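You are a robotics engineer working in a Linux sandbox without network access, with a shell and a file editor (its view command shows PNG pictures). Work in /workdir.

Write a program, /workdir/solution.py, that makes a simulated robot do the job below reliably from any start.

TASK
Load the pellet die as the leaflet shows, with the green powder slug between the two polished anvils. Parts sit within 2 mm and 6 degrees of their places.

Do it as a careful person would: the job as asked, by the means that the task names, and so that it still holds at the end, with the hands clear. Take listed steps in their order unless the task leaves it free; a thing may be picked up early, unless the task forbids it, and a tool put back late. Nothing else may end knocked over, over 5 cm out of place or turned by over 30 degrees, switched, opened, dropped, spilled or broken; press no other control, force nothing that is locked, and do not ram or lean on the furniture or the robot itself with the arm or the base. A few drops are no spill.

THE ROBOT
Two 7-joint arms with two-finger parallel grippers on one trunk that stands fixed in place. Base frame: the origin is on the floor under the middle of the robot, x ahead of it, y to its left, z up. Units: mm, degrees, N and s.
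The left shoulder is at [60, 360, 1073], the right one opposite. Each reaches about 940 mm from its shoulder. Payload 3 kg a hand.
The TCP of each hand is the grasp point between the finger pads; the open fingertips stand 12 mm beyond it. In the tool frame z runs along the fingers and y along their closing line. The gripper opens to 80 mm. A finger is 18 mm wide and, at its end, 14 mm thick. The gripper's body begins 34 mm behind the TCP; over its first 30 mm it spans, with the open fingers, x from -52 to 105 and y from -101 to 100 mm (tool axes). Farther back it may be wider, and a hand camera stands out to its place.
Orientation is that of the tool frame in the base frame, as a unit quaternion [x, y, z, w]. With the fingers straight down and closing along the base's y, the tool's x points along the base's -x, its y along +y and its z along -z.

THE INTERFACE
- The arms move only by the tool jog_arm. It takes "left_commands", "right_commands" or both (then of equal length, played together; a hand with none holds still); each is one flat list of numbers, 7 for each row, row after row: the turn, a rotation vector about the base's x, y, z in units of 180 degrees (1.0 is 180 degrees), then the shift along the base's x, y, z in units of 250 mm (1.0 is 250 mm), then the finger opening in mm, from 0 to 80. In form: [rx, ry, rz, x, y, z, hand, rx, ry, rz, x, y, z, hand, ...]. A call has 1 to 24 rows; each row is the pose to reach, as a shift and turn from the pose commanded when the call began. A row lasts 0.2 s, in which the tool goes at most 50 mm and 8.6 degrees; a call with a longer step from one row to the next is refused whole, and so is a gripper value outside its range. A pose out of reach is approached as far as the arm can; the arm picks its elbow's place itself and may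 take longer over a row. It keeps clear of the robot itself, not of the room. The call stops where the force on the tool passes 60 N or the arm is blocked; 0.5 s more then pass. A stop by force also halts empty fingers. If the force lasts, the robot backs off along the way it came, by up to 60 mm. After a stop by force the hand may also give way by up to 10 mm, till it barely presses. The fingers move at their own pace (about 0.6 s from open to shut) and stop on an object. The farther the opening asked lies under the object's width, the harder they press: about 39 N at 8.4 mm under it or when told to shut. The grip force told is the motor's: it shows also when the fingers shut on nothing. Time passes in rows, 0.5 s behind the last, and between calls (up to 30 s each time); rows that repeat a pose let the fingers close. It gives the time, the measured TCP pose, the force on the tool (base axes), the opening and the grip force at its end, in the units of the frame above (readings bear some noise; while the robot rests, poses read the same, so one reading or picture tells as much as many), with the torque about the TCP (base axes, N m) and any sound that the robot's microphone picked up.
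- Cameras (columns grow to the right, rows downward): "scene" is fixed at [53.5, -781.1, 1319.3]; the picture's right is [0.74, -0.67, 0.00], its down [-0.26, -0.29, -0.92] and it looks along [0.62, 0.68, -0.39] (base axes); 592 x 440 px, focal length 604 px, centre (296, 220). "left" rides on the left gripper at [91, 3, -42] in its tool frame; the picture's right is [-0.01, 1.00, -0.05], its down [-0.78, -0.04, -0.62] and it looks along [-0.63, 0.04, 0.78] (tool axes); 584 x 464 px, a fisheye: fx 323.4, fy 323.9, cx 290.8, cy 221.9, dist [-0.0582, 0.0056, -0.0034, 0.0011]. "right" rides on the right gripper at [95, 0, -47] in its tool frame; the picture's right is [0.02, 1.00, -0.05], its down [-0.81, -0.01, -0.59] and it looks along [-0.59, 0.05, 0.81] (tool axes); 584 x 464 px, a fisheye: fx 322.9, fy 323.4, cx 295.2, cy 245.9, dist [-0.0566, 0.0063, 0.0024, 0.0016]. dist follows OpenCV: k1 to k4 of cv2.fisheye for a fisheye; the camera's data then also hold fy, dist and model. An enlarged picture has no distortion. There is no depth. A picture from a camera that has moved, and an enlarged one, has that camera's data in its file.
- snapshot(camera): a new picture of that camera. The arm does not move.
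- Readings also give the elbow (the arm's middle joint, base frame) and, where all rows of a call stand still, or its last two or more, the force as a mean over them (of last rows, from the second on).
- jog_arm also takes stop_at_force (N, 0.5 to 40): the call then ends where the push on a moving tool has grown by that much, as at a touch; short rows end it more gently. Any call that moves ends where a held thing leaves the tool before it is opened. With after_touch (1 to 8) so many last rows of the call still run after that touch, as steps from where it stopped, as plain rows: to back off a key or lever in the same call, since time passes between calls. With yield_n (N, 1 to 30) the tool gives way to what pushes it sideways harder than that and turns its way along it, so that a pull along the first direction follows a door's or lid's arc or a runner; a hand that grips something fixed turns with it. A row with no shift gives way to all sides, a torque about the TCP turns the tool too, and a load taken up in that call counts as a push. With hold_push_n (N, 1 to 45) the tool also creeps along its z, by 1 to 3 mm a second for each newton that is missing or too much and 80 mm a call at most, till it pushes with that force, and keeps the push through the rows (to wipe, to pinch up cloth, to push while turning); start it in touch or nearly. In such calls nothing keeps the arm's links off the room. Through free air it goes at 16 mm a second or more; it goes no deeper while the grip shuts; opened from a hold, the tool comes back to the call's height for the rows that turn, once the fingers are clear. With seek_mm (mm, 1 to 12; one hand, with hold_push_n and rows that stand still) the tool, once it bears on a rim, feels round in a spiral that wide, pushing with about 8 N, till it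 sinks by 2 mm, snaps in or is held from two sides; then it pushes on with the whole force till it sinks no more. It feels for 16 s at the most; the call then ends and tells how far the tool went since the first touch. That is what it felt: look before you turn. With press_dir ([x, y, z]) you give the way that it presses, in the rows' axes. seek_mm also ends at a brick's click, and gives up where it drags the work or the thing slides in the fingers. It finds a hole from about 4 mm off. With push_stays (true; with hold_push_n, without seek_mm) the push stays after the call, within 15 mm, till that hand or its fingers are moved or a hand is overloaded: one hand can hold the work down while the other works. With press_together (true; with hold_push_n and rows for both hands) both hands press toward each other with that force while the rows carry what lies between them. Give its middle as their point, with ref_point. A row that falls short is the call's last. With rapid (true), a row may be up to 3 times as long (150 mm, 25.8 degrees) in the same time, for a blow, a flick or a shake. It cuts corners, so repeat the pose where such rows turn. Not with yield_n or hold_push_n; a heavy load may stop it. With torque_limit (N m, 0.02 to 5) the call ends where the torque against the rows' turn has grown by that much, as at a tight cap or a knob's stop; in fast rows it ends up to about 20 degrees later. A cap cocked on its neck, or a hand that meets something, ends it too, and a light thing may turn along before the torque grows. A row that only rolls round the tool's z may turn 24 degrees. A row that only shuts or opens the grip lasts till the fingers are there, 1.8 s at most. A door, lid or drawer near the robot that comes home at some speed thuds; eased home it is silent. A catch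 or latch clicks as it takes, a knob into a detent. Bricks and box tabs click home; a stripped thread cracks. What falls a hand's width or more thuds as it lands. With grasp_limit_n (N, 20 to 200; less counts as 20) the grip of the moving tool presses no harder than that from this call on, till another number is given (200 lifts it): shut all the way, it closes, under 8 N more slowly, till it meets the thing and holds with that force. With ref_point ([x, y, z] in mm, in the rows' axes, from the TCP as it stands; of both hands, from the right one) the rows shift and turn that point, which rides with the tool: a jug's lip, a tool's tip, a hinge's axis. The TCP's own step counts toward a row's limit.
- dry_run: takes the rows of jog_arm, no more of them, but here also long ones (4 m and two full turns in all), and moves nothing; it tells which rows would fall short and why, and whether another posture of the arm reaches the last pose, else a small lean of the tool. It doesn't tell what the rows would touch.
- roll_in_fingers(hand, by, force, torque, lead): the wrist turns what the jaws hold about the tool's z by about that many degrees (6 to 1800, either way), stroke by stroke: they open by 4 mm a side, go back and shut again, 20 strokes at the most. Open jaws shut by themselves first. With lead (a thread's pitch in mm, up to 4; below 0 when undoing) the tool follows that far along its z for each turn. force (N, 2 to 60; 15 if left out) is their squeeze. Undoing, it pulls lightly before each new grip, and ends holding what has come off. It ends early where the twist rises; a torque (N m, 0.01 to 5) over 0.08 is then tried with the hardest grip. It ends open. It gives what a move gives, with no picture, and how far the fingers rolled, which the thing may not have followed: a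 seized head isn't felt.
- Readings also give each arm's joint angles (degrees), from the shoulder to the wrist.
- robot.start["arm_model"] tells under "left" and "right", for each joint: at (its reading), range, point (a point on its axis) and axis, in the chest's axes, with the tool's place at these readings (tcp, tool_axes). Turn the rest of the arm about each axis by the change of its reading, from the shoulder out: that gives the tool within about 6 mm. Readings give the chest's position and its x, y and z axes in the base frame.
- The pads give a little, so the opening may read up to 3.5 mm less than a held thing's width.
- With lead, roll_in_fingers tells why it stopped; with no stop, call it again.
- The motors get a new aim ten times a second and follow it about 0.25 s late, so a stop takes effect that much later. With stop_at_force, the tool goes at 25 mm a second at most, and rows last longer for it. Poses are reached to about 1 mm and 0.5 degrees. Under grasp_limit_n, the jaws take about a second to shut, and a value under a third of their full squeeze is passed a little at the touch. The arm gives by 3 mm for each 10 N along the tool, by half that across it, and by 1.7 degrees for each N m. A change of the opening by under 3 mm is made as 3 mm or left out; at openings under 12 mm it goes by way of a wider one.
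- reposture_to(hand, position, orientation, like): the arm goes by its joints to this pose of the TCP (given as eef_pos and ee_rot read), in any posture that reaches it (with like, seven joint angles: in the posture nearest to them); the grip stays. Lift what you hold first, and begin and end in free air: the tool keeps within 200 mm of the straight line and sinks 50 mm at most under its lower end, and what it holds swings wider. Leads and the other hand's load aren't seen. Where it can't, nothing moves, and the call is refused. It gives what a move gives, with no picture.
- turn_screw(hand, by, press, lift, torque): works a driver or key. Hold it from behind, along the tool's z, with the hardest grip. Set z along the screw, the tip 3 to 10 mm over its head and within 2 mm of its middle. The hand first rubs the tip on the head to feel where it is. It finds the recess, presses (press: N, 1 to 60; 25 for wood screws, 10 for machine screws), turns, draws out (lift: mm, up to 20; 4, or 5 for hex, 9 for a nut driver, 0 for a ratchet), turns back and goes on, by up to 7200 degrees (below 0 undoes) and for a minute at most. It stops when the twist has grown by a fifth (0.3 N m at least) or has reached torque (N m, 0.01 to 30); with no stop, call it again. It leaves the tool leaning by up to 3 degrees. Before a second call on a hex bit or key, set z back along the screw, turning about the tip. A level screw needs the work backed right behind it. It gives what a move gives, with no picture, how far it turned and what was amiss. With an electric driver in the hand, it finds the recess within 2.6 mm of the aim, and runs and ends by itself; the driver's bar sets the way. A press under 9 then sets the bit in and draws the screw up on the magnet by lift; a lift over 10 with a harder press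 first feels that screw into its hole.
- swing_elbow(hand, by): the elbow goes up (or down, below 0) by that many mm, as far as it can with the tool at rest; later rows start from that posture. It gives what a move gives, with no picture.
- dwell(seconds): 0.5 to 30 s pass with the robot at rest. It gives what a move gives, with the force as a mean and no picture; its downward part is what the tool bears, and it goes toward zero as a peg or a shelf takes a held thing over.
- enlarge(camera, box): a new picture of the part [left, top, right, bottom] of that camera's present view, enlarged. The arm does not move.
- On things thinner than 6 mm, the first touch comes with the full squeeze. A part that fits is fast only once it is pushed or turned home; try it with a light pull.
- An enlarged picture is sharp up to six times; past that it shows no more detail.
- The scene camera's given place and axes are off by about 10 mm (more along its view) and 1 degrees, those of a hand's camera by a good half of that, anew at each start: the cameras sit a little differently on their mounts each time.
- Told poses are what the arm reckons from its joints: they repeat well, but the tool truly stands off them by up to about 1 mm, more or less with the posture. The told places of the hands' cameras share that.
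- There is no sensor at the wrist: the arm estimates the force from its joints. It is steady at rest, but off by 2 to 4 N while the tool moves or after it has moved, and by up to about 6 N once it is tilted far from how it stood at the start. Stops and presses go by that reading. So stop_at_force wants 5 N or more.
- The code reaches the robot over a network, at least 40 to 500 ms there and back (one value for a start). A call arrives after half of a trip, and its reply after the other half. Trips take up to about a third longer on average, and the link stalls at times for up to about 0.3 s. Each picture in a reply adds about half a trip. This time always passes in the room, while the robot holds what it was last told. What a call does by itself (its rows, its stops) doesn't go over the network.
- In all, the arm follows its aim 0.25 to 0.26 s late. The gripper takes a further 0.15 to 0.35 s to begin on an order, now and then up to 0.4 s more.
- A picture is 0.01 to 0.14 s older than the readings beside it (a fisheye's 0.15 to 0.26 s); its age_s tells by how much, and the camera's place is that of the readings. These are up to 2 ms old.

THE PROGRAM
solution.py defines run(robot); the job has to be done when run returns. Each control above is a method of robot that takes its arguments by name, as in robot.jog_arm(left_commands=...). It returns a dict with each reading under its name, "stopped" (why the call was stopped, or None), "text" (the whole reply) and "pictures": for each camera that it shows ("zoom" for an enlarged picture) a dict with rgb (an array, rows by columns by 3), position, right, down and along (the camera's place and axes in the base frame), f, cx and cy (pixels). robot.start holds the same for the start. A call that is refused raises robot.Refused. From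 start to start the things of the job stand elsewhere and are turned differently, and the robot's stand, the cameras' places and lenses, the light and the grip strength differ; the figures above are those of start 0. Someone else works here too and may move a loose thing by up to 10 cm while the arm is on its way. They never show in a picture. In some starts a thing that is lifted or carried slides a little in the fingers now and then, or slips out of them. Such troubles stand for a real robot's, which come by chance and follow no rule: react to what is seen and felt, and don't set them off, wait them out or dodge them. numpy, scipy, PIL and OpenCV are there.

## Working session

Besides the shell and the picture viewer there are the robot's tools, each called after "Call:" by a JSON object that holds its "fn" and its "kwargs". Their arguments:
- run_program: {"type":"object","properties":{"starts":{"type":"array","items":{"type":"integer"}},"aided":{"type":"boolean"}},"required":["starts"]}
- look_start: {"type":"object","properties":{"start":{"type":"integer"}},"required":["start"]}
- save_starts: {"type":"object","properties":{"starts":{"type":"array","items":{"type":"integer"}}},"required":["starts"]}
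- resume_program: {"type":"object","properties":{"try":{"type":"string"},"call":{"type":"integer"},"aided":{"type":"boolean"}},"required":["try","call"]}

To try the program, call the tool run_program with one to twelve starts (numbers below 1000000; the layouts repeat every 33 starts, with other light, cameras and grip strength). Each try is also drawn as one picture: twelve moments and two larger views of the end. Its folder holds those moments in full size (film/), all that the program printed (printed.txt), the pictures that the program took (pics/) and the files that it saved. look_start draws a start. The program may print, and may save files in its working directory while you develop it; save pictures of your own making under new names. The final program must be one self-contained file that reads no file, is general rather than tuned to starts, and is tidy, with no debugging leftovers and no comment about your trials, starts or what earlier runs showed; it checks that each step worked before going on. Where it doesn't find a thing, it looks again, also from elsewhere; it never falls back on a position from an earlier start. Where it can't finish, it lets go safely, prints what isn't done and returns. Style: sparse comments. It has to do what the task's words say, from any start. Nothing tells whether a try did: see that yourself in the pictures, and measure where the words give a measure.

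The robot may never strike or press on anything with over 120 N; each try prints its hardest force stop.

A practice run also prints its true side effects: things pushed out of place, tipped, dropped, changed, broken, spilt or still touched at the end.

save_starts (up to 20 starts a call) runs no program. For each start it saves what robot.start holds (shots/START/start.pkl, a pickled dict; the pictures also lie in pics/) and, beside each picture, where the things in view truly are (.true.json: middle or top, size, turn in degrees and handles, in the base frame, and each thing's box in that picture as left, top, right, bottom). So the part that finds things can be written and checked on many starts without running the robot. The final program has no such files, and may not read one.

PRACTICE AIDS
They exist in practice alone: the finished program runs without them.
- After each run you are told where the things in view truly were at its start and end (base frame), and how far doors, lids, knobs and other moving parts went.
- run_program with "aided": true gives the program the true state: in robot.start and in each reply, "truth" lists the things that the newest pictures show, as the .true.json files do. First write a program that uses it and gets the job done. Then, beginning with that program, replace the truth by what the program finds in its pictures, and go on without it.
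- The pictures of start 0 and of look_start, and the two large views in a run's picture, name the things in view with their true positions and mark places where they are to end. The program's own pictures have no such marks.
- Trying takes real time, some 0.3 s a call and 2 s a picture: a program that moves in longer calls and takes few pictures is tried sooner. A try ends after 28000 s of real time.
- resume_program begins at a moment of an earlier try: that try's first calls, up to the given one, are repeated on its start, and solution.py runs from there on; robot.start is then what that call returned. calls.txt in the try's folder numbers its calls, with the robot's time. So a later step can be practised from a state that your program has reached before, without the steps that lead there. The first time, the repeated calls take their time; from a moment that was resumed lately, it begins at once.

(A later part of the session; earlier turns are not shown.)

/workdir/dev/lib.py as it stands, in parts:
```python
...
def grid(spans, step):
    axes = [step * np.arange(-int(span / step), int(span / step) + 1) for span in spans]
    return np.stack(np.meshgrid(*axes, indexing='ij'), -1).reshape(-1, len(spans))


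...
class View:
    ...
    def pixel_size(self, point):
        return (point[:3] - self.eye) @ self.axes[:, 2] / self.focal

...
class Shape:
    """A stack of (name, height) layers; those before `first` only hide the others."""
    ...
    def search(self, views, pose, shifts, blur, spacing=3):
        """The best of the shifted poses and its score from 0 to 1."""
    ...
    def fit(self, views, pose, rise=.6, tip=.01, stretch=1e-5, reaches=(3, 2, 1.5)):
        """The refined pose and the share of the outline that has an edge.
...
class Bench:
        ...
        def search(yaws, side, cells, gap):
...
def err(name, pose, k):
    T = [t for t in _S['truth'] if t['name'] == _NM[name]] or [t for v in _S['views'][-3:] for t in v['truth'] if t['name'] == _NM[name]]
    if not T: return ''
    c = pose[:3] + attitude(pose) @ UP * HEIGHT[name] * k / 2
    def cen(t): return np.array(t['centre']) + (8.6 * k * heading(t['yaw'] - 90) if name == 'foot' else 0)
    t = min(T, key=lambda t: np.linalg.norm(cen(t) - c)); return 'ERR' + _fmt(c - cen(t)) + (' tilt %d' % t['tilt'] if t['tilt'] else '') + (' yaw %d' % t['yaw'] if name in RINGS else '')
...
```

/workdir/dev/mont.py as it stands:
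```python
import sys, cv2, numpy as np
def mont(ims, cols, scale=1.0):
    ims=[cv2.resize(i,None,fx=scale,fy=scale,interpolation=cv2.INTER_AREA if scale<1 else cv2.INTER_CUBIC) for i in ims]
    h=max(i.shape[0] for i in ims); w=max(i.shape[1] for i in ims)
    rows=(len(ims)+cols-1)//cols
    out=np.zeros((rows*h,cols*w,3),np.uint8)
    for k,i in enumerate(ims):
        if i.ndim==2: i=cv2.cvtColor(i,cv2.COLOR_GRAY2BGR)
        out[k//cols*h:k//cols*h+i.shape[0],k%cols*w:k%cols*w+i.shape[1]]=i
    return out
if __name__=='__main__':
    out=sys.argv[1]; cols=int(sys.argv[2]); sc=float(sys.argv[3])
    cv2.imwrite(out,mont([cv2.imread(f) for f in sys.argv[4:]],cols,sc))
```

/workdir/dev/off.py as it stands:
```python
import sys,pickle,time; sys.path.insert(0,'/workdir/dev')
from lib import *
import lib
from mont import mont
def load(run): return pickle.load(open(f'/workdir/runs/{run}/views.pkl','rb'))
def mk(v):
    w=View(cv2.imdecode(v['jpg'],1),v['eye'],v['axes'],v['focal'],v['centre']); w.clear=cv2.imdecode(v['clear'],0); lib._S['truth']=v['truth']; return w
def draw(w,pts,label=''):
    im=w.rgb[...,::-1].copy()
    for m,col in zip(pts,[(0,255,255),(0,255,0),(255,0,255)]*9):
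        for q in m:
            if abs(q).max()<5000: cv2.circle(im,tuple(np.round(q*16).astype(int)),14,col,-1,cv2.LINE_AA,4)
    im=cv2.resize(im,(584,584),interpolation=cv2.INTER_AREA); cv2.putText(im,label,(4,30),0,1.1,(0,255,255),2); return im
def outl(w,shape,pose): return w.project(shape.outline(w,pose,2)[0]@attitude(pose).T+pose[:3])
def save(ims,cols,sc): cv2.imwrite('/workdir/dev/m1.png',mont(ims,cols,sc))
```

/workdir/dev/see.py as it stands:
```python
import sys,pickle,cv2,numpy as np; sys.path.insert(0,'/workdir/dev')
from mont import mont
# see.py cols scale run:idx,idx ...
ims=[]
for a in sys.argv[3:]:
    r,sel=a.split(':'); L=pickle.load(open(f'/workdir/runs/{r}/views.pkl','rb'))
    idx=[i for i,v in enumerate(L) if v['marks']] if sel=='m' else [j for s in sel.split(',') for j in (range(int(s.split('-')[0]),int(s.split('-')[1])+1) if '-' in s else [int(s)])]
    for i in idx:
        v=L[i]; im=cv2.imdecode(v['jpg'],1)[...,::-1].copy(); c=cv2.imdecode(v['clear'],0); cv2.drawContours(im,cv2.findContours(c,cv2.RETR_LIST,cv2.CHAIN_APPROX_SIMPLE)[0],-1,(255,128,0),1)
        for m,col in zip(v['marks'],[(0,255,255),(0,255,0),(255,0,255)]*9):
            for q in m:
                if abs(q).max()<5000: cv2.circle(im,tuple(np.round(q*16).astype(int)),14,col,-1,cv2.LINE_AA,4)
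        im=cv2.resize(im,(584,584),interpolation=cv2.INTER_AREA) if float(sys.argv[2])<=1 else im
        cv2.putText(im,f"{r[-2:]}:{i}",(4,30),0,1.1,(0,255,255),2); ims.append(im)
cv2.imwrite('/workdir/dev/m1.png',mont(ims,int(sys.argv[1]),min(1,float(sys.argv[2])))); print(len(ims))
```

View /workdir/dev/m1.png

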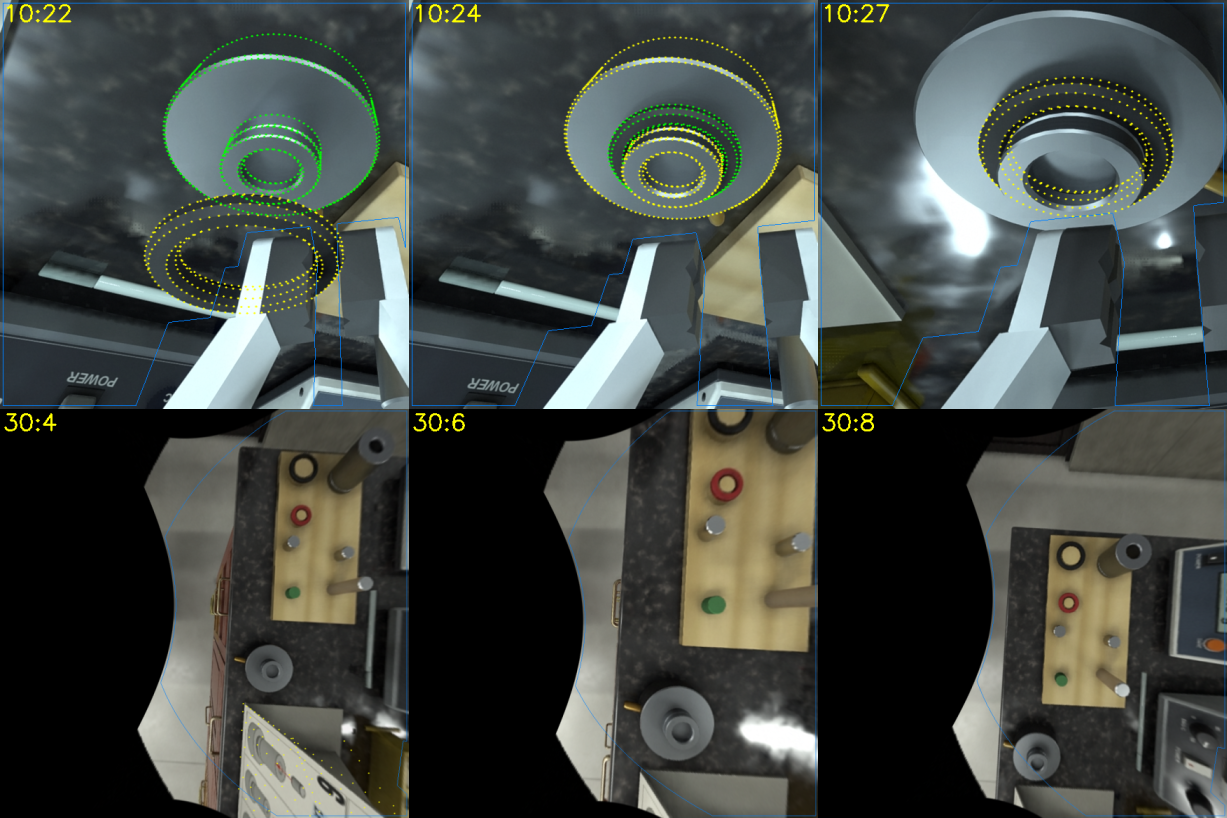

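```bash
cd /workdir && grep -h "seated" runs/0{3,4}*_start*/out.txt | awk '{$1="";$2="";print}' | sed -E 's/ seated (.*) share (\S+) colour (\S+) (\[[^]]*\]) ?(.*)/\1|\2|\3|\5/' | awk -F'|' '$2<0.75 || $3<0.5' | sort | cut -c1-70 | column -c 200 | head -50; sed -n 1,22p runs/049_start30/out.txt | cut -c1-200 | grep -v route;  grep -E " foot \[" runs/04[89]*/out.txt | cut -c1-200
```

```text
9 #-1 mount left [-0.5 1.0 6.8 0.0 0.1 -0.2] 0.915
13 #0 board [759.4 102.3 860.0] 87.50 [327.1 165.4] 0.926 [[758.0 105.0 866.0] -93.00 [320.0 157.0] 0]
17 #1 board [759.1 102.6 860.0] 87.00 [324.6 160.8] 0.913 [[758.0 105.0 866.0] -93.00 [320.0 157.0] 0]
25 #3 board [754.1 103.1 874.0] 87.00 [311.5 154.2] 0.911 [[758.0 105.0 866.0] -93.00 [320.0 157.0] 0]
25 #3 find foot [40.3 40.2 39.3 38.6] ERR[-2.3 1.9 10.0]
25 #3 find foot [44.2 43.7 43.5 41.9] ERR[0.8 3.5 11.6]
25 #3 find foot [55.6 54.6 53.5 49.0] ERR[-0.3 9.1 12.2]
25 #3 find foot [61.4 61.4 61.1 40.5] ERR[-1.0 7.8 10.8]
25 #3 find foot [60.8 60.5 60.3 23.5] ERR[-1.2 2.9 4.4]
25 #3 find foot [53.2 53.1 52.1 31.0] ERR[-0.8 3.0 4.0]
33 #5 leaflet 0.446 [700.8 -423.8 867.0] -93.00 [[704.0 -429.0 988.0] -93.00 [420.0 193.0] 0]
42 #9 foot [658.7 -130.3 868.1 -0.0 -0.0] 0.256 1.028 ERR[-0.9 8.8 12.1] level 864 1.075
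42 #9 SETBACK the die foot was not seen clearly
runs/048_start18/out.txt:21 #3 find foot [48.8 48.6 48.6 47.5] ERR[-2.1 6.3 5.0]
runs/048_start18/out.txt:21 #3 find foot [47.0 46.9 46.7 41.3] ERR[-2.4 6.2 5.6]
runs/048_start18/out.txt:21 #3 find foot [36.3 35.9 35.0 33.6] ERR[-3.5 7.3 6.2]
runs/048_start18/out.txt:21 #3 find foot [30.8 30.7 28.9 27.7] ERR[-6.5 5.4 6.8]
runs/048_start18/out.txt:21 #3 find foot [27.8 24.8 24.8 24.5] ERR[-8.6 3.4 7.4]
runs/048_start18/out.txt:21 #3 find foot [25.0 24.8 24.2 22.4] ERR[-11.6 4.5 8.0]
runs/048_start18/out.txt:35 #9 foot [697.6 -278.4 845.3 -0.0 0.0] 0.857 0.926 ERR[-0.4 -0.1 -0.3] level 856 0.925
runs/048_start26/out.txt:21 #3 find foot [47.3 47.2 47.1 44.8] ERR[-4.8 7.9 12.0]
runs/048_start26/out.txt:21 #3 find foot [54.0 53.5 53.4 48.8] ERR[-2.6 5.2 6.6]
runs/048_start26/out.txt:21 #3 find foot [55.2 54.9 53.6 46.7] ERR[-1.8 4.0 3.2]
runs/048_start26/out.txt:21 #3 find foot [47.7 47.5 47.4 40.4] ERR[-1.6 3.9 3.8]
runs/048_start26/out.txt:21 #3 find foot [36.5 36.5 36.1 35.5] ERR[-1.3 1.2 4.4]
runs/048_start26/out.txt:21 #3 find foot [31.0 30.5 30.5 30.3] ERR[-5.2 7.6 5.0]
runs/048_start26/out.txt:34 #9 foot [783.1 -29.7 846.9 0.0 0.0] 0.848 0.992 ERR[-0.3 0.3 -0.7] level 856 0.988
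runs/048_start27/out.txt:20 #3 find foot [47.3 47.2 47.2 47.1] ERR[-2.3 9.2 14.0]
runs/048_start27/out.txt:20 #3 find foot [52.0 52.0 51.4 50.5] ERR[-3.6 10.2 14.6]
runs/048_start27/out.txt:20 #3 find foot [54.8 54.4 54.3 50.3] ERR[-1.0 3.9 5.2]
runs/048_start27/out.txt:20 #3 find foot [52.3 52.3 52.2 52.1] ERR[-2.1 4.9 5.8]
runs/048_start27/out.txt:20 #3 find foot [42.3 42.2 41.1 40.9] ERR[-3.7 4.7 6.4]
runs/048_start27/out.txt:20 #3 find foot [33.6 33.6 32.2 29.1] ERR[-5.8 2.7 7.0]
runs/048_start27/out.txt:34 #9 foot [715.0 -100.5 855.6 -0.0 -0.0] 0.839 1.002 ERR[0.2 -0.1 0.1] level 866 1.000
runs/048_start31/out.txt:31 #3 find foot [50.3 48.3 45.1 43.5] ERR[-4.5 7.0 11.0]
runs/048_start31/out.txt:31 #3 find foot [58.6 58.6 56.9 55.6] ERR[-4.7 7.4 11.6]
runs/048_start31/out.txt:31 #3 find foot [61.2 61.0 61.0 55.2] ERR[-1.4 2.2 2.2]
runs/048_start31/out.txt:31 #3 find foot [53.2 53.1 52.5 45.9] ERR[-2.1 2.3 2.8]
runs/048_start31/out.txt:31 #3 find foot [39.4 39.3 39.2 39.1] ERR[-2.8 1.2 3.4]
runs/048_start31/out.txt:31 #3 find foot [32.1 31.9 31.8 30.9] ERR[-5.3 7.0 4.0]
runs/048_start31/out.txt:48 #9 foot [747.3 5.9 856.2 -0.0 -0.0] 0.892 0.994 ERR[-0.5 0.2 -0.4] level 864 0.988
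runs/048_start66/out.txt:28 #3 find foot [54.1 53.9 52.6 52.5] ERR[-3.7 6.6 10.0]
runs/048_start66/out.txt:28 #3 find foot [56.9 56.7 47.9 47.7] ERR[-1.9 2.3 3.6]
runs/048_start66/out.txt:28 #3 find foot [51.7 51.4 49.9 39.8] ERR[-1.7 2.9 4.2]
runs/048_start66/out.txt:28 #3 find foot [38.5 37.1 36.1 35.8] ERR[-3.7 0.8 4.8]
runs/048_start66/out.txt:28 #3 find foot [33.0 31.4 31.2 28.5] ERR[-6.3 7.7 5.4]
runs/048_start66/out.txt:28 #3 find foot [27.8 26.0 25.9 25.8] ERR[-8.4 7.4 7.0]
runs/048_start66/out.txt:46 #9 foot [671.1 -64.3 849.1 -0.0 -0.0] 0.853 0.952 ERR[-0.3 0.0 -0.1] level 858 0.950
runs/048_start73/out.txt:23 #3 find foot [54.6 54.5 54.4 49.4] ERR[-2.2 2.7 5.0]
runs/048_start73/out.txt:23 #3 find foot [54.2 54.2 54.0 49.8] ERR[-2.5 2.8 5.6]
runs/048_start73/out.txt:23 #3 find foot [46.2 44.3 43.1 40.6] ERR[-3.8 3.8 6.2]
runs/048_start73/out.txt:23 #3 find foot [36.3 36.2 35.6 35.4] ERR[-6.1 7.4 6.8]
runs/048_start73/out.txt:23 #3 find foot [31.0 30.5 29.2 28.8] ERR[-5.0 10.4 7.4]
runs/048_start73/out.txt:23 #3 find foot [26.9 26.7 26.1 25.2] ERR[-2.4 15.9 8.0]
runs/048_start73/out.txt:37 #9 foot [748.1 -7.3 858.7 -0.0 -0.0] 0.852 0.948 ERR[0.1 -0.8 -0.6] level 870 0.950
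runs/048_start78/out.txt:20 #3 find foot [48.0 47.8 47.7 27.5] ERR[-5.2 3.8 9.0]
runs/048_start78/out.txt:20 #3 find foot [52.3 52.3 50.6 50.2] ERR[-2.1 0.5 1.6]
runs/048_start78/out.txt:20 #3 find foot [53.1 52.9 42.9 40.0] ERR[-1.9 1.8 2.2]
runs/048_start78/out.txt:20 #3 find foot [43.0 42.9 40.8 39.6] ERR[-2.4 1.8 2.8]
runs/048_start78/out.txt:20 #3 find foot [30.2 29.9 29.5 29.3] ERR[0.0 4.4 3.4]
runs/048_start78/out.txt:20 #3 find foot [26.5 26.0 25.8 24.3] ERR[-6.0 -3.4 4.0]
runs/048_start78/out.txt:35 #9 foot [734.2 -86.4 850.7 -0.0 0.0] 0.870 0.962 ERR[-1.3 0.1 1.6] level 856 0.963
runs/048_start8/out.txt:29 #3 find foot [43.6 43.0 42.1 41.7] ERR[-4.2 -0.6 7.0]
runs/048_start8/out.txt:29 #3 find foot [44.1 43.9 43.3 42.9] ERR[-1.1 -4.2 1.6]
runs/048_start8/out.txt:29 #3 find foot [51.6 51.4 50.1 44.9] ERR[-5.2 9.1 11.2]
runs/048_start8/out.txt:29 #3 find foot [59.0 59.0 58.8 57.3] ERR[-4.1 7.3 7.8]
runs/048_start8/out.txt:29 #3 find foot [61.3 61.1 58.6 58.5] ERR[-2.1 3.7 3.4]
runs/048_start8/out.txt:29 #3 find foot [57.4 57.4 50.8 44.6] ERR[-2.0 4.1 3.0]
runs/048_start8/out.txt:46 #9 foot [741.4 -22.6 857.4 -0.0 0.0] 0.792 1.079 ERR[0.1 0.5 -0.9] level 866 1.075
runs/049_start10/out.txt:21 #3 find foot [42.5 41.1 40.7 40.2] ERR[-4.4 2.7 13.0]
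runs/049_start10/out.txt:21 #3 find foot [50.2 49.8 47.1 44.6] ERR[-5.9 7.1 13.6]
runs/049_start10/out.txt:21 #3 find foot [58.1 58.1 55.6 55.4] ERR[-5.9 7.3 13.2]
runs/049_start10/out.txt:21 #3 find foot [58.5 56.8 48.1 25.9] ERR[-3.5 2.1 4.8]
runs/049_start10/out.txt:21 #3 find foot [52.1 51.8 47.6 43.8] ERR[-3.3 3.4 5.4]
runs/049_start10/out.txt:21 #3 find foot [37.4 37.3 35.4 35.2] ERR[-5.0 2.4 6.0]
runs/049_start10/out.txt:33 #9 foot [737.5 22.0 854.0 -0.0 -0.0] 0.865 1.042 ERR[-0.8 -0.4 0.2] level 864 1.038
runs/049_start11/out.txt:19 #3 find foot [53.3 52.1 50.9 48.0] ERR[0.8 2.6 2.0]
runs/049_start11/out.txt:19 #3 find foot [52.0 51.2 48.0 42.1] ERR[0.5 2.4 2.6]
runs/049_start11/out.txt:19 #3 find foot [41.7 41.3 39.5 36.8] ERR[-0.4 3.1 3.2]
runs/049_start11/out.txt:19 #3 find foot [31.1 31.0 29.0 28.8] ERR[2.5 8.7 4.8]
runs/049_start11/out.txt:19 #3 find foot [28.0 27.7 25.4 25.3] ERR[2.2 10.4 4.4]
runs/049_start11/out.txt:19 #3 find foot [26.7 25.9 25.3 25.2] ERR[-7.5 -2.4 6.0]
runs/049_start11/out.txt:33 #9 foot [717.8 -7.2 858.2 -0.0 -0.0] 0.847 0.928 ERR[1.4 -0.1 -0.4] level 866 0.925
runs/049_start15/out.txt:19 #3 find foot [37.8 37.7 36.8 36.8] ERR[-1.8 1.2 9.0]
runs/049_start15/out.txt:19 #3 find foot [40.8 40.6 39.2 38.7] ERR[1.0 -2.5 1.6]
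runs/049_start15/out.txt:19 #3 find foot [47.9 47.7 45.0 43.8] ERR[-2.3 5.1 7.2]
runs/049_start15/out.txt:19 #3 find foot [55.3 55.2 51.6 51.1] ERR[-1.0 3.3 2.8]
runs/049_start15/out.txt:19 #3 find foot [57.7 57.3 48.7 30.4] ERR[-0.3 2.1 1.4]
runs/049_start15/out.txt:19 #3 find foot [47.2 40.4 38.1 37.7] ERR[-1.5 1.9 2.0]
runs/049_start15/out.txt:31 #9 foot [741.1 -146.8 843.1 -0.0 0.0] 0.879 1.058 ERR[0.8 0.6 -0.5] level 850 1.062
runs/049_start16/out.txt:24 #3 find foot [39.3 38.1 37.7 37.2] ERR[-7.7 0.8 11.0]
runs/049_start16/out.txt:24 #3 find foot [44.3 44.3 44.1 42.8] ERR[-8.0 6.7 12.6]
runs/049_start16/out.txt:24 #3 find foot [53.2 53.2 52.9 50.2] ERR[-9.3 7.6 13.2]
runs/049_start16/out.txt:24 #3 find foot [56.9 56.6 56.1 50.2] ERR[-4.0 2.2 3.8]
runs/049_start16/out.txt:24 #3 find foot [53.2 52.9 52.1 40.2] ERR[-4.0 2.4 4.4]
runs/049_start16/out.txt:24 #3 find foot [37.3 37.2 36.0 34.1] ERR[-4.0 3.7 5.0]
runs/049_start16/out.txt:37 #9 foot [735.4 -192.4 851.5 -0.0 -0.0] 0.864 1.037 ERR[-1.8 -0.2 0.6] level 860 1.038
runs/049_start17/out.txt:18 #3 find foot [39.5 39.2 39.2 39.2] ERR[-4.7 5.8 12.0]
runs/049_start17/out.txt:18 #3 find foot [49.0 49.0 49.0 48.9] ERR[-4.6 5.6 10.6]
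runs/049_start17/out.txt:18 #3 find foot [55.0 54.7 52.8 45.0] ERR[-2.5 2.4 5.2]
runs/049_start17/out.txt:18 #3 find foot [52.1 51.9 43.5 43.4] ERR[-2.4 2.9 5.8]
runs/049_start17/out.txt:18 #3 find foot [39.3 39.1 36.3 36.3] ERR[-4.1 2.5 6.4]
runs/049_start17/out.txt:18 #3 find foot [30.9 30.9 29.9 29.5] ERR[-7.1 5.1 7.0]
runs/049_start17/out.txt:31 #9 foot [682.9 -94.4 844.9 -0.0 -0.0] 0.879 1.009 ERR[-0.5 -0.7 1.5] level 854 1.012
runs/049_start19/out.txt:21 #3 find foot [45.0 45.0 43.5 43.4] ERR[-4.8 4.3 8.0]
runs/049_start19/out.txt:21 #3 find foot [48.0 47.8 43.4 37.0] ERR[-4.3 5.0 5.6]
runs/049_start19/out.txt:21 #3 find foot [45.1 44.9 36.5 32.5] ERR[-3.9 4.1 6.2]
runs/049_start19/out.txt:21 #3 find foot [32.7 30.8 30.1 26.4] ERR[-2.4 4.5 6.8]
runs/049_start19/out.txt:21 #3 find foot [25.7 25.3 25.0 24.9] ERR[0.4 9.4 7.4]
runs/049_start19/out.txt:21 #3 find foot [24.6 24.6 24.3 23.9] ERR[212.2 -33.3 11.0]
runs/049_start19/out.txt:34 #9 foot [769.8 8.7 843.9 -0.0 0.0] 0.857 0.961 ERR[-1.3 0.5 0.8] level 854 0.963
runs/049_start20/out.txt:19 #3 find foot [37.4 37.4 37.1 36.2] ERR[-2.4 -2.0 4.0]
runs/049_start20/out.txt:19 #3 find foot [45.3 45.1 45.0 44.4] ERR[-7.6 9.3 12.6]
runs/049_start20/out.txt:19 #3 find foot [50.8 50.1 49.8 49.0] ERR[-5.7 6.4 9.2]
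runs/049_start20/out.txt:19 #3 find foot [53.4 51.9 51.5 42.1] ERR[-4.2 4.8 5.8]
runs/049_start20/out.txt:19 #3 find foot [46.1 46.0 38.5 25.5] ERR[-5.0 5.5 6.4]
runs/049_start20/out.txt:19 #3 find foot [35.8 34.9 33.7 33.6] ERR[-3.5 6.5 7.0]
runs/049_start20/out.txt:33 #9 foot [759.3 -169.3 850.5 -0.0 0.0] 0.872 1.035 ERR[0.3 -0.6 -0.4] level 862 1.038
runs/049_start24/out.txt:22 #3 find foot [35.2 33.9 33.1 32.9] ERR[-4.6 4.7 13.0]
runs/049_start24/out.txt:22 #3 find foot [34.3 34.2 33.9 33.7] ERR[-4.6 7.1 13.6]
runs/049_start24/out.txt:22 #3 find foot [44.7 44.4 43.8 38.2] ERR[-4.8 11.5 14.2]
runs/049_start24/out.txt:22 #3 find foot [49.4 48.6 48.3 48.2] ERR[-4.4 8.6 10.8]
runs/049_start24/out.txt:22 #3 find foot [51.7 51.7 51.5 47.7] ERR[-2.7 4.7 5.4]
runs/049_start24/out.txt:22 #3 find foot [44.4 44.2 40.6 36.0] ERR[-2.9 5.5 6.0]
runs/049_start24/out.txt:38 #9 foot [701.3 -260.4 854.9 -0.0 0.0] 0.889 1.066 ERR[-0.8 0.8 1.5] level 864 1.075
runs/049_start28/out.txt:22 #3 find foot [55.0 54.8 54.2 48.5] ERR[-1.5 4.2 6.0]
runs/049_start28/out.txt:22 #3 find foot [51.3 51.2 50.9 48.7] ERR[-2.4 5.0 6.6]
runs/049_start28/out.txt:22 #3 find foot [39.4 37.5 37.4 37.2] ERR[-3.0 6.1 7.2]
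runs/049_start28/out.txt:22 #3 find foot [31.8 31.1 30.7 29.8] ERR[-2.5 13.2 9.8]
runs/049_start28/out.txt:22 #3 find foot [27.9 26.8 26.5 26.5] ERR[-0.3 13.3 8.4]
runs/049_start28/out.txt:22 #3 find foot [25.3 25.2 25.1 24.9] ERR[253.4 -3.6 12.0]
runs/049_start28/out.txt:35 #9 foot [738.4 -9.4 848.7 -0.0 -0.0] 0.847 0.933 ERR[-0.4 -0.1 0.1] level 860 0.938
runs/049_start30/out.txt:25 #3 find foot [40.3 40.2 39.3 38.6] ERR[-2.3 1.9 10.0]
runs/049_start30/out.txt:25 #3 find foot [44.2 43.7 43.5 41.9] ERR[0.8 3.5 11.6]
runs/049_start30/out.txt:25 #3 find foot [55.6 54.6 53.5 49.0] ERR[-0.3 9.1 12.2]
runs/049_start30/out.txt:25 #3 find foot [61.4 61.4 61.1 40.5] ERR[-1.0 7.8 10.8]
runs/049_start30/out.txt:25 #3 find foot [60.8 60.5 60.3 23.5] ERR[-1.2 2.9 4.4]
runs/049_start30/out.txt:25 #3 find foot [53.2 53.1 52.1 31.0] ERR[-0.8 3.0 4.0]
runs/049_start30/out.txt:42 #9 foot [658.7 -130.3 868.1 -0.0 -0.0] 0.256 1.028 ERR[-0.9 8.8 12.1] level 864 1.075
runs/049_start30/out.txt:60 #13 find foot [41.6 40.7 39.2 39.0] ERR[-3.1 4.4 13.0]
runs/049_start30/out.txt:60 #13 find foot [44.3 44.2 44.2 44.0] ERR[-1.0 5.1 13.6]
runs/049_start30/out.txt:60 #13 find foot [57.1 56.6 49.1 48.0] ERR[-0.5 9.3 14.2]
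runs/049_start30/out.txt:60 #13 find foot [60.8 60.7 59.1 58.9] ERR[-0.8 8.4 11.8]
runs/049_start30/out.txt:60 #13 find foot [59.8 56.3 55.6 51.7] ERR[-1.2 3.4 5.4]
runs/049_start30/out.txt:60 #13 find foot [51.4 51.2 51.0 46.1] ERR[-1.6 4.7 6.0]
runs/049_start30/out.txt:76 #19 foot [658.7 -131.0 867.8 -0.0 -0.0] 0.265 1.022 ERR[-0.9 8.1 11.7] level 866 1.075
runs/049_start30/out.txt:94 #23 find foot [40.5 40.2 38.8 38.7] ERR[-3.1 2.3 11.0]
runs/049_start30/out.txt:94 #23 find foot [43.5 43.4 43.1 40.3] ERR[-2.3 3.2 11.6]
runs/049_start30/out.txt:94 #23 find foot [54.7 54.1 48.5 44.4] ERR[-0.6 8.1 12.2]
runs/049_start30/out.txt:94 #23 find foot [60.6 60.3 59.9 46.7] ERR[-1.7 8.1 12.8]
runs/049_start30/out.txt:94 #23 find foot [60.3 60.0 58.8 55.6] ERR[-1.1 3.3 5.4]
runs/049_start30/out.txt:94 #23 find foot [54.5 54.0 52.8 43.6] ERR[-1.5 3.4 4.0]
runs/049_start30/out.txt:112 #29 foot [658.7 -131.1 867.4 -0.0 -0.0] 0.258 1.038 ERR[-1.0 8.0 11.5] level 864 1.075
runs/049_start30/out.txt:129 #33 find foot [37.5 36.9 35.8 34.6] ERR[0.6 10.3 6.0]
runs/049_start30/out.txt:129 #33 find foot [43.6 42.9 41.0 40.0] ERR[4.1 1.2 7.6]
runs/049_start30/out.txt:129 #33 find foot [50.9 50.1 49.3 45.8] ERR[0.8 3.8 8.2]
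runs/049_start30/out.txt:129 #33 find foot [62.6 52.4 51.9 49.7] ERR[0.3 4.7 8.8]
runs/049_start30/out.txt:129 #33 find foot [62.3 57.1 53.4 25.9] ERR[1.0 -0.2 0.4]
runs/049_start30/out.txt:129 #33 find foot [59.0 54.9 47.3 23.7] ERR[-1.4 -0.2 0.0]
runs/049_start30/out.txt:148 #39 foot [660.0 -138.5 856.3 -0.0 -0.0] 0.799 1.075 ERR[0.0 0.7 1.0] level 860 1.075bash: column: command not found
```

```bash
cd /workdir && grep -H "seated" runs/0{3,4}*_start*/out.txt | sed -E 's/runs.([^/]*).out.txt:[0-9]* (#[0-9]*) seated (.*) share (\S+) colour (\S+) (\[[^]]*\]) ?(.*)/\3|\4|\5|\1\2|\7/' | awk -F'|' '$2<0.72 || $3<0.45' | sort | cut -c1-78 | paste - - | head -30; grep -v -E "weigh|find |route" runs/049_start15/out.txt | awk '/PLAN large ring 4|PLAN large ring 3/{f=1} f' | head -32 | cut -c1-200
```

```text
large ring|0.219|0.250|034_start0#137|ERR[37.5 -43.8 -80.7] tilt 92 yaw -104	large ring|0.225|0.250|034_start7#136|ERR[7.4 -69.5 9.8] tilt 180 yaw -114
large ring|0.233|0.000|034_start7#66|ERR[22.9 55.8 -78.8] tilt 1 yaw 179	large ring|0.235|0.000|034_start7#108|ERR[8.2 -71.3 9.5] tilt 180 yaw -114
large ring|0.236|0.000|034_start7#87|ERR[8.8 -70.8 9.6] tilt 180 yaw -114	large ring|0.237|0.000|034_start7#164|ERR[9.2 -71.5 9.1] tilt 180 yaw -114
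large ring|0.237|0.024|034_start7#58|ERR[51.9 41.0 -77.3] yaw 131	large ring|0.239|0.000|034_start7#52|ERR[39.2 52.3 -77.3] yaw 147
large ring|0.239|0.000|034_start7#94|ERR[8.9 -70.3 9.3] tilt 180 yaw -114	large ring|0.241|0.000|034_start7#122|ERR[8.9 -70.5 9.3] tilt 180 yaw -114
large ring|0.241|0.000|034_start7#129|ERR[9.0 -70.3 9.3] tilt 180 yaw -114	large ring|0.241|0.000|034_start7#156|ERR[8.3 -70.6 9.1] tilt 180 yaw -114
large ring|0.244|0.000|034_start7#115|ERR[9.1 -70.3 9.2] tilt 180 yaw -114	large ring|0.244|0.000|034_start7#135|ERR[8.8 -70.7 9.3] tilt 180 yaw -114
large ring|0.244|0.000|034_start7#150|ERR[8.3 -70.6 9.0] tilt 180 yaw -114	large ring|0.245|0.000|034_start7#59|ERR[22.8 55.8 -77.8] yaw 179
large ring|0.245|0.033|034_start7#72|ERR[52.2 41.9 -77.5] tilt 1 yaw 131	large ring|0.245|0.125|034_start0#130|ERR[4.5 -59.1 -79.9] tilt 92 yaw -136
large ring|0.245|0.250|034_start0#81|ERR[35.2 -42.7 -80.7] tilt 92 yaw -104	large ring|0.246|0.000|034_start7#79|ERR[9.1 -70.9 9.3] tilt 180 yaw -114
large ring|0.247|0.000|034_start0#53|ERR[42.6 39.0 -80.6] tilt 90 yaw -8	large ring|0.247|0.000|034_start0#66|ERR[42.7 39.3 -80.8] tilt 90 yaw -8
large ring|0.247|0.000|034_start0#73|ERR[42.7 37.9 -80.7] tilt 92 yaw -8	large ring|0.247|0.000|034_start7#44|ERR[39.2 28.5 -77.9] yaw 179
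large ring|0.247|0.000|034_start7#73|ERR[21.1 55.5 -78.0] tilt 1 yaw 179	large ring|0.248|0.000|034_start0#32|ERR[32.5 45.2 -80.8] tilt 89 yaw 23
large ring|0.248|0.125|034_start0#95|ERR[4.5 -59.0 -80.4] tilt 92 yaw -136	large ring|0.249|0.000|034_start0#109|ERR[43.7 37.8 -80.8] tilt 92 yaw -8
large ring|0.250|0.000|034_start0#150|ERR[43.5 37.7 -80.6] tilt 92 yaw -8	large ring|0.250|0.000|034_start0#59|ERR[43.6 39.0 -80.7] tilt 91 yaw -8
large ring|0.250|0.250|034_start7#80|ERR[6.2 -73.4 10.0] tilt 180 yaw -114	large ring|0.251|0.000|034_start0#136|ERR[31.7 43.9 -80.6] tilt 92 yaw 24
large ring|0.251|0.000|034_start0#88|ERR[32.5 44.0 -80.8] tilt 92 yaw 24	large ring|0.252|0.000|034_start0#122|ERR[43.2 38.0 -80.6] tilt 92 yaw -8
large ring|0.252|0.000|034_start0#165|ERR[42.6 38.0 -81.0] tilt 92 yaw -8	large ring|0.253|0.000|034_start0#80|ERR[32.7 44.1 -80.7] tilt 92 yaw 24
large ring|0.253|0.017|034_start7#121|ERR[9.3 -71.9 9.3] tilt 180 yaw -114	large ring|0.253|0.048|034_start7#114|ERR[8.2 -71.7 9.4] tilt 180 yaw -114
large ring|0.255|0.000|034_start7#100|ERR[8.3 -70.8 9.2] tilt 180 yaw -114	large ring|0.255|0.125|034_start0#74|ERR[4.3 -58.6 -80.6] tilt 92 yaw -136
large ring|0.257|0.000|034_start0#129|ERR[43.7 37.2 -80.6] tilt 92 yaw -8	large ring|0.257|0.000|034_start7#143|ERR[8.9 -70.9 9.2] tilt 180 yaw -114
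large ring|0.257|0.125|034_start7#107|ERR[8.5 -73.2 9.8] tilt 180 yaw -114	large ring|0.257|0.125|034_start7#65|ERR[51.2 41.0 -77.3] tilt 1 yaw 131
large ring|0.258|0.070|034_start7#149|ERR[9.2 -72.3 9.6] tilt 180 yaw -114	large ring|0.259|0.000|034_start0#144|ERR[31.8 43.9 -79.8] tilt 92 yaw 24
large ring|0.259|0.000|034_start0#94|ERR[42.6 39.0 -80.8] tilt 92 yaw -8	large ring|0.260|0.000|034_start0#115|ERR[42.7 38.0 -80.6] tilt 92 yaw -8
large ring|0.260|0.125|034_start0#123|ERR[5.2 -58.2 -79.4] tilt 92 yaw -136	large ring|0.260|0.125|034_start0#87|ERR[51.3 24.4 -79.6] tilt 92 yaw -24
large ring|0.260|0.125|034_start7#142|ERR[8.9 -72.6 9.6] tilt 180 yaw -114	large ring|0.260|0.125|034_start7#163|ERR[7.8 -72.9 9.6] tilt 180 yaw -114
large ring|0.262|0.000|034_start0#38|ERR[43.6 38.8 -80.8] tilt 90 yaw -9	large ring|0.263|0.055|034_start7#93|ERR[9.0 -72.0 9.6] tilt 180 yaw -114
large ring|0.263|0.125|034_start0#39|ERR[4.6 -59.9 -79.6] tilt 90 yaw -137	large ring|0.265|0.125|034_start0#45|ERR[3.6 -58.8 -80.5] tilt 91 yaw -136
large ring|0.265|0.125|034_start0#52|ERR[57.1 10.5 -80.6] tilt 90 yaw -40	large ring|0.266|0.117|034_start7#43|ERR[42.9 9.0 -77.3] yaw 131
large ring|0.268|0.033|034_start7#128|ERR[9.2 -72.1 9.4] tilt 180 yaw -114	large ring|0.269|0.125|034_start0#102|ERR[45.8 -31.6 -80.8] tilt 92 yaw -88
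250 #47 PLAN large ring 4.33 right [725.5 1.0 853.1 0.0 0.0] lean -8 yaws 165.5 106.5 -21.30 None
259 #47 mount right [5.6 3.1 2.4 -0.6 0.1 -0.4] 0.863
265 #48 inspect large ring [725.7 0.9 852.0 0.0 0.2] share 0.882 moved [0.2 -0.1 -1.1] ERR[-0.3 -0.1 -0.3] yaw -174
270 #48 gripped 7.60 26.90 7.14
272 #49 load large ring share 0.835 True moved [2.7 -2.0 -0.1 0.1 0.0] 7.60 26.80 ERR[-0.2 -0.7 -0.9] yaw 180
276 #50 load large ring share 0.823 True moved [0.3 0.1 0.3 0.2 -0.1] 7.20 26.80 ERR[-0.5 -0.1 -0.1] yaw 121
276 #50 die [740.7 -146.8 842.8] share 0.887 moved [0.5 -1.0 -0.3] ERR[0.3 0.7 -0.8]
278 #50 settle miss [0.0 -0.4 -0.7 0.1 0.2 -0.1]
282 #50 lowered None [0.4 -0.4 2.3 0.1 0.4 -0.1] [0.200 -0.800 3.20] 7.20 26.90
285 #51 load large ring share 0.816 True moved [-0.1 -0.1 0.1 0.3 -0.1] 7.20 26.80 ERR[-0.3 -0.3 -0.5] yaw 121
285 #51 die [740.7 -146.9 842.8] share 0.885 moved [0.0 -0.1 -0.0] ERR[0.4 0.6 -0.8]
289 #51 lowered None [0.3 -0.3 2.3 0.1 0.4 -0.1] [-0.200 0.000 5.30] 7.20 26.00
293 #52 load large ring share 0.822 True moved [0.3 0.1 -0.1 0.2 -0.2] 7.20 26.40 ERR[-0.5 -0.2 -0.9] yaw 121
293 #52 die [740.7 -146.9 842.7] share 0.878 moved [-0.0 -0.0 -0.1] ERR[0.4 0.6 -0.9]
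297 #52 lowered None [-0.2 -0.3 2.0 0.1 0.3 -0.2] [-2.40 -1.400 4.80] 7.20 26.70
301 #53 load large ring share 0.822 True moved [0.1 -0.1 0.1 0.3 -0.2] 7.20 26.50 ERR[0.1 -0.2 -0.5] yaw 121
301 #53 die [740.7 -146.9 842.8] share 0.877 moved [-0.0 0.0 0.1] ERR[0.4 0.6 -0.8]
305 #53 lowered None [0.3 -0.4 2.3 0.1 0.3 -0.2] [-1.900 -0.600 4.00] 7.20 26.90
309 #53 settle miss [-0.2 -0.7 1.0 0.1 0.2 -0.1]
310 #54 load large ring share 0.833 True moved [-0.2 0.2 0.1 0.3 -0.3] 7.20 26.70 ERR[-0.4 -0.3 -0.6] yaw 121
310 #54 die [740.9 -146.8 842.7] share 0.882 moved [0.2 0.1 -0.0] ERR[0.6 0.7 -0.9]
311 #54 settle miss [-0.3 -0.8 -0.1 0.1 0.2 -0.1]
315 #54 lowered None [-0.1 0.8 2.5 0.1 0.3 -0.2] [-0.700 -2.30 8.60] 7.20 26.50
316 #54 SETBACK the large ring would not go in
320 #54 settle miss [0.0 0.9 -0.5 0.1 0.0 0.0]
322 #54 settle miss [-0.1 -0.3 -0.8 0.1 0.0 0.0]
322 #55 load large ring share 0.854 True moved [0.0 -0.0 -0.3 0.1 -0.1] 7.20 26.70 ERR[-0.6 -0.2 -0.3] yaw -180
329 #56 clings 0.204 ERR[-2.0 5.7 39.7] yaw -180
338 #58 unwind [25.8 43.9 25.9 58.6 -17.9 81.0 35.7]
340 #58 unwound [45.2 41.9 -7.7 58.7 5.2 79.9 26.1]
340 #58 board [706.3 94.5 853.1] 99.50 [302.1 156.3] 0.887 [[708.0 96.00 854.0] -81.00 [305.0 155.0] 0]
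340 #58 PLAN large ring 3.74 right [726.7 -1.1 852.0 0.0 0.0] lean -8 yaws 165.3 106.4 -21.30 None
```

```bash
cd /workdir && python3 dev/see.py 4 0.55 049_start15:47-50 048_start26:24,25 049_start11:21,22 049_start20:33-35,53
```

```text
12
```

View /workdir/dev/m1.png

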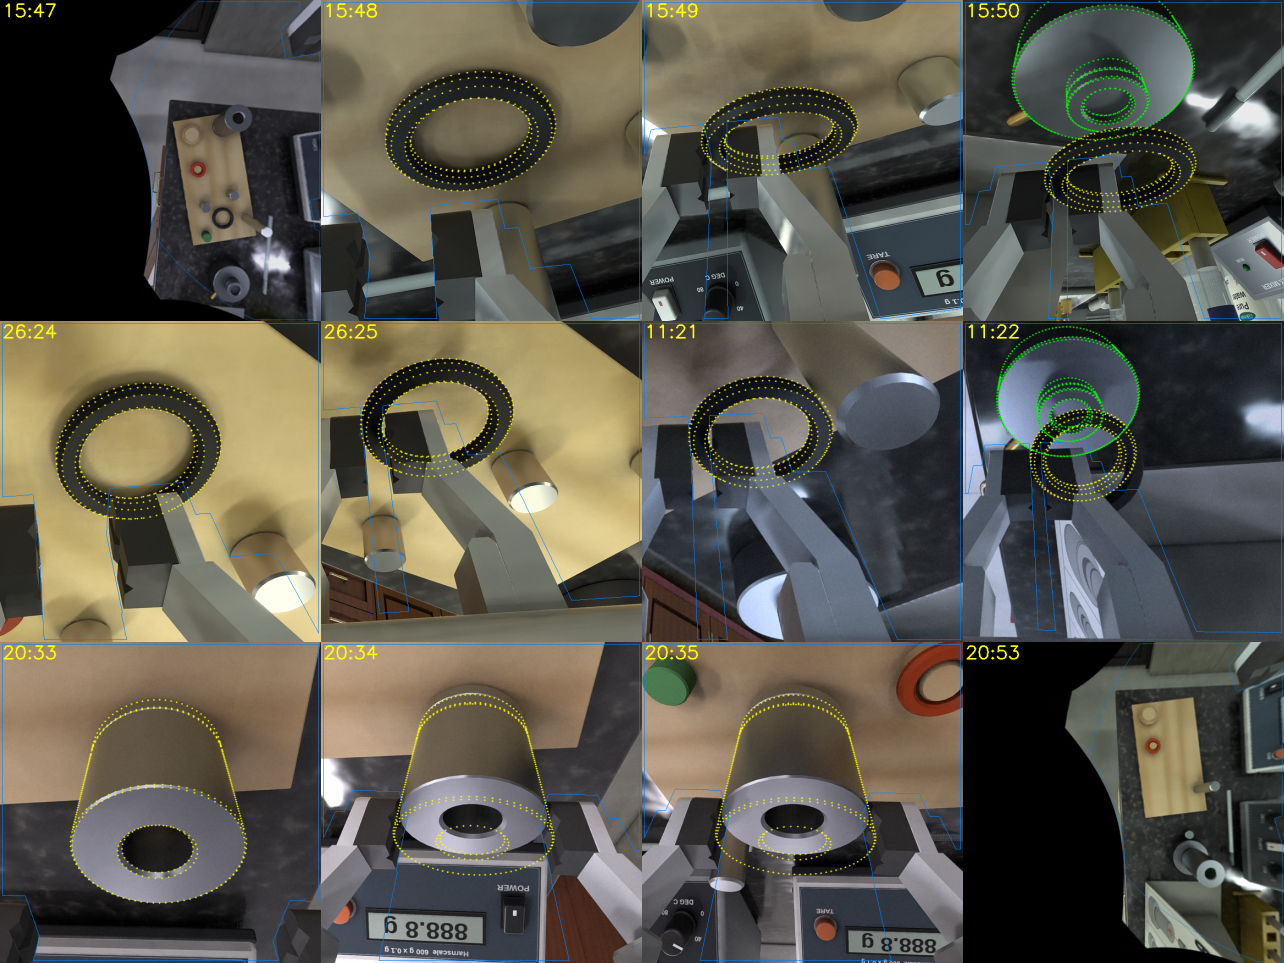

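```bash
cd /workdir && grep -H "seated" runs/0{3,4}*_start*/out.txt | sed -E 's/runs.([^/]*).out.txt:[0-9]* (#[0-9]*) seated (.*) share (\S+) colour (\S+) (\[[^]]*\]) ?(.*)/\3|\4|\5|\1\2|\7/' | awk -F'|' '$2>0.33 && ($2<0.72 || $3<0.45)' | sort | cut -c1-70 | paste - - | head -20; grep -E "#3[3-6] |#5[0-4] " runs/049_start20/out.txt | grep -v route | cut -c1-200
cat > dev/t12.py <<'E'
from off import *
L=load('049_start20'); v=L[34]; w=mk(v); k=v['k']; lay,first,pose=v['fits'][0]; sh=Shape(lay,k)
print([t for t in v['truth'] if 'barrel' in t['name']], pose, w.pixel_size(pose))
for dz in range(0,-12,-1):
    p=pose+[0,0,dz,0,0]; f,s=sh.fit([w],p,1,1); print(dz, sh.search([w],p,grid((2,2,0),.3),1.5)[1].round(2), round(s,2), err('barrel',f,k), f[3:])
E
cd dev && python3 t12.py
```

```text
large ring|0.851|0.419|049_start16#24|ERR[0.2 0.2 1.3] yaw -51	large ring|0.870|0.433|033_start6#22|ERR[0.2 -0.2 -0.4] yaw -122
large ring|0.892|0.375|033_start0#38|ERR[-0.6 -0.5 0.5] yaw -5	large ring|0.902|0.125|049_start10#24|ERR[0.3 0.2 -1.0] yaw -162
slug|0.564|1.000|049_start19#53|ERR[0.2 0.4 0.6]	slug|0.566|1.000|049_start15#108|ERR[-0.6 -0.2 -0.3]
slug|0.630|1.000|048_start66#50|ERR[0.2 -0.4 0.1]	slug|0.674|1.000|048_start73#61|ERR[-0.8 -0.1 -2.0]
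slug|0.712|1.000|048_start27#51|ERR[0.3 -0.9 -0.6]	small ring|0.385|0.625|033_start0#75|ERR[-2.4 -1.2 -39.5] tilt 26 yaw 
small ring|0.465|0.750|033_start0#76|ERR[-1.0 0.7 -38.1] tilt 26 yaw -	
183 #33 inspect barrel [757.1 161.4 861.0 0.0 -0.0] share 0.885 moved [0.1 0.7 0.5] ERR[0.1 0.4 -0.1]
188 #33 gripped 51.70 42.70 51.77
190 #34 load barrel share 0.479 True moved [0.7 0.1 -8.8 0.4 -0.2] 51.30 41.70 ERR[0.7 0.3 7.3]
194 #35 load barrel share 0.470 True moved [1.2 -0.0 -8.6 -0.0 0.1] 51.30 42.00 ERR[1.0 0.2 7.7]
196 #35 STOP stopped in row 7 (left hand): the force on the tool changed by as much [697.0 33.2 918.1 179.3 0.1 0.1] aim [697.0 33.1 901.1 179.3 0.0 0.0] [0.700 0.900 -3.60] 51.30 41.10 [22.1 38.9 6.5
321 #50 inspect anvil [755.0 20.2 862.9 0.0 -0.0] share 0.957 moved [0.8 -0.0 2.4] ERR[0.0 0.2 1.2]
326 #50 gripped 18.90 43.20 20.60
327 #51 load anvil share 0.960 True moved [-0.1 -0.1 -0.1 -0.2 0.0] 18.90 42.90 ERR[-0.2 0.4 0.8]
330 #51 STOP stopped in row 7 (right hand): the held thing left the tool; the comma [758.0 -94.6 965.4 127.6 -7.7 0.6] aim [760.4 -169.2 973.4 127.3 -8.0 0.0] [0.400 0.000 1.300] 13.90 0.100 [35.9 42.
330 #52 load anvil share 0.260 False moved [1.3 -2.4 1.8 -0.0 0.0] 13.90 0.100 ERR[0.6 19.3 93.8] tilt 180
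330 #52 SETBACK the anvil slipped out of the fingers
337 #54 board [713.1 71.7 860.5] 97.50 [281.9 155.8] 0.892 [[712.0 72.00 863.0] -83.00 [279.0 152.0] 0]
337 #54 weigh die 0.595 ERR[1.0 0.8 0.4]
337 #54 weigh small ring 0.763 ERR[0.4 -1.2 0.1] yaw -168
337 #54 weigh plunger 0.685 ERR[0.7 0.1 0.4]
337 #54 find anvil [23.0 22.5 18.0 16.5] ERR[53.1 69.3 -3.2] tilt 180
337 #54 find anvil [68.0 34.9 30.7 29.9] ERR[1.9 -0.8 -2.2] tilt 180
337 #54 SETBACK the anvil is out of reach
[{'name': 'die barrel', 'centre': [757.0, 161.0, 888.0], 'size': [52.0, 52.0, 50.0], 'yaw': -2.0, 'tilt': 0, 'foot_top_z': [863.0, 913.0]}] [757.8 161.5 870.5   0.4  -0.2] 0.26765791275598766
0 0.33 0.48 ERR[0.7 0.3 7.3] [ 0.4 -0.4]
-1 0.31 0.46 ERR[0.7 0.3 5.7] [ 0.4 -0.4]
-2 0.32 0.46 ERR[0.8 0.3 5.6] [ 0.5 -0.5]
-3 0.3 0.44 ERR[0.9 0.3 4.5] [ 0.4 -0.7]
-4 0.34 0.39 ERR[0.8 0.3 3.7] [ 0.5 -0.8]
-5 0.41 0.61 ERR[0.4 0.4 1.9] [ 0.6 -0.8]
-6 0.51 0.58 ERR[0.8 0.4 1.2] [ 0.4 -0.3]
-7 0.66 0.92 ERR[0.8 0.4 0.0] [0.2 0.1]
-8 0.66 0.92 ERR[0.8 0.4 0.0] [0.2 0.1]
-9 0.49 0.51 ERR[1.0 0.4 -2.0] [ 0.6 -0.8]
-10 0.4 0.47 ERR[0.9 0.4 -2.0] [ 0.6 -0.7]
-11 0.32 0.43 ERR[0.9 0.4 -2.9] [ 0.6 -0.9]
```

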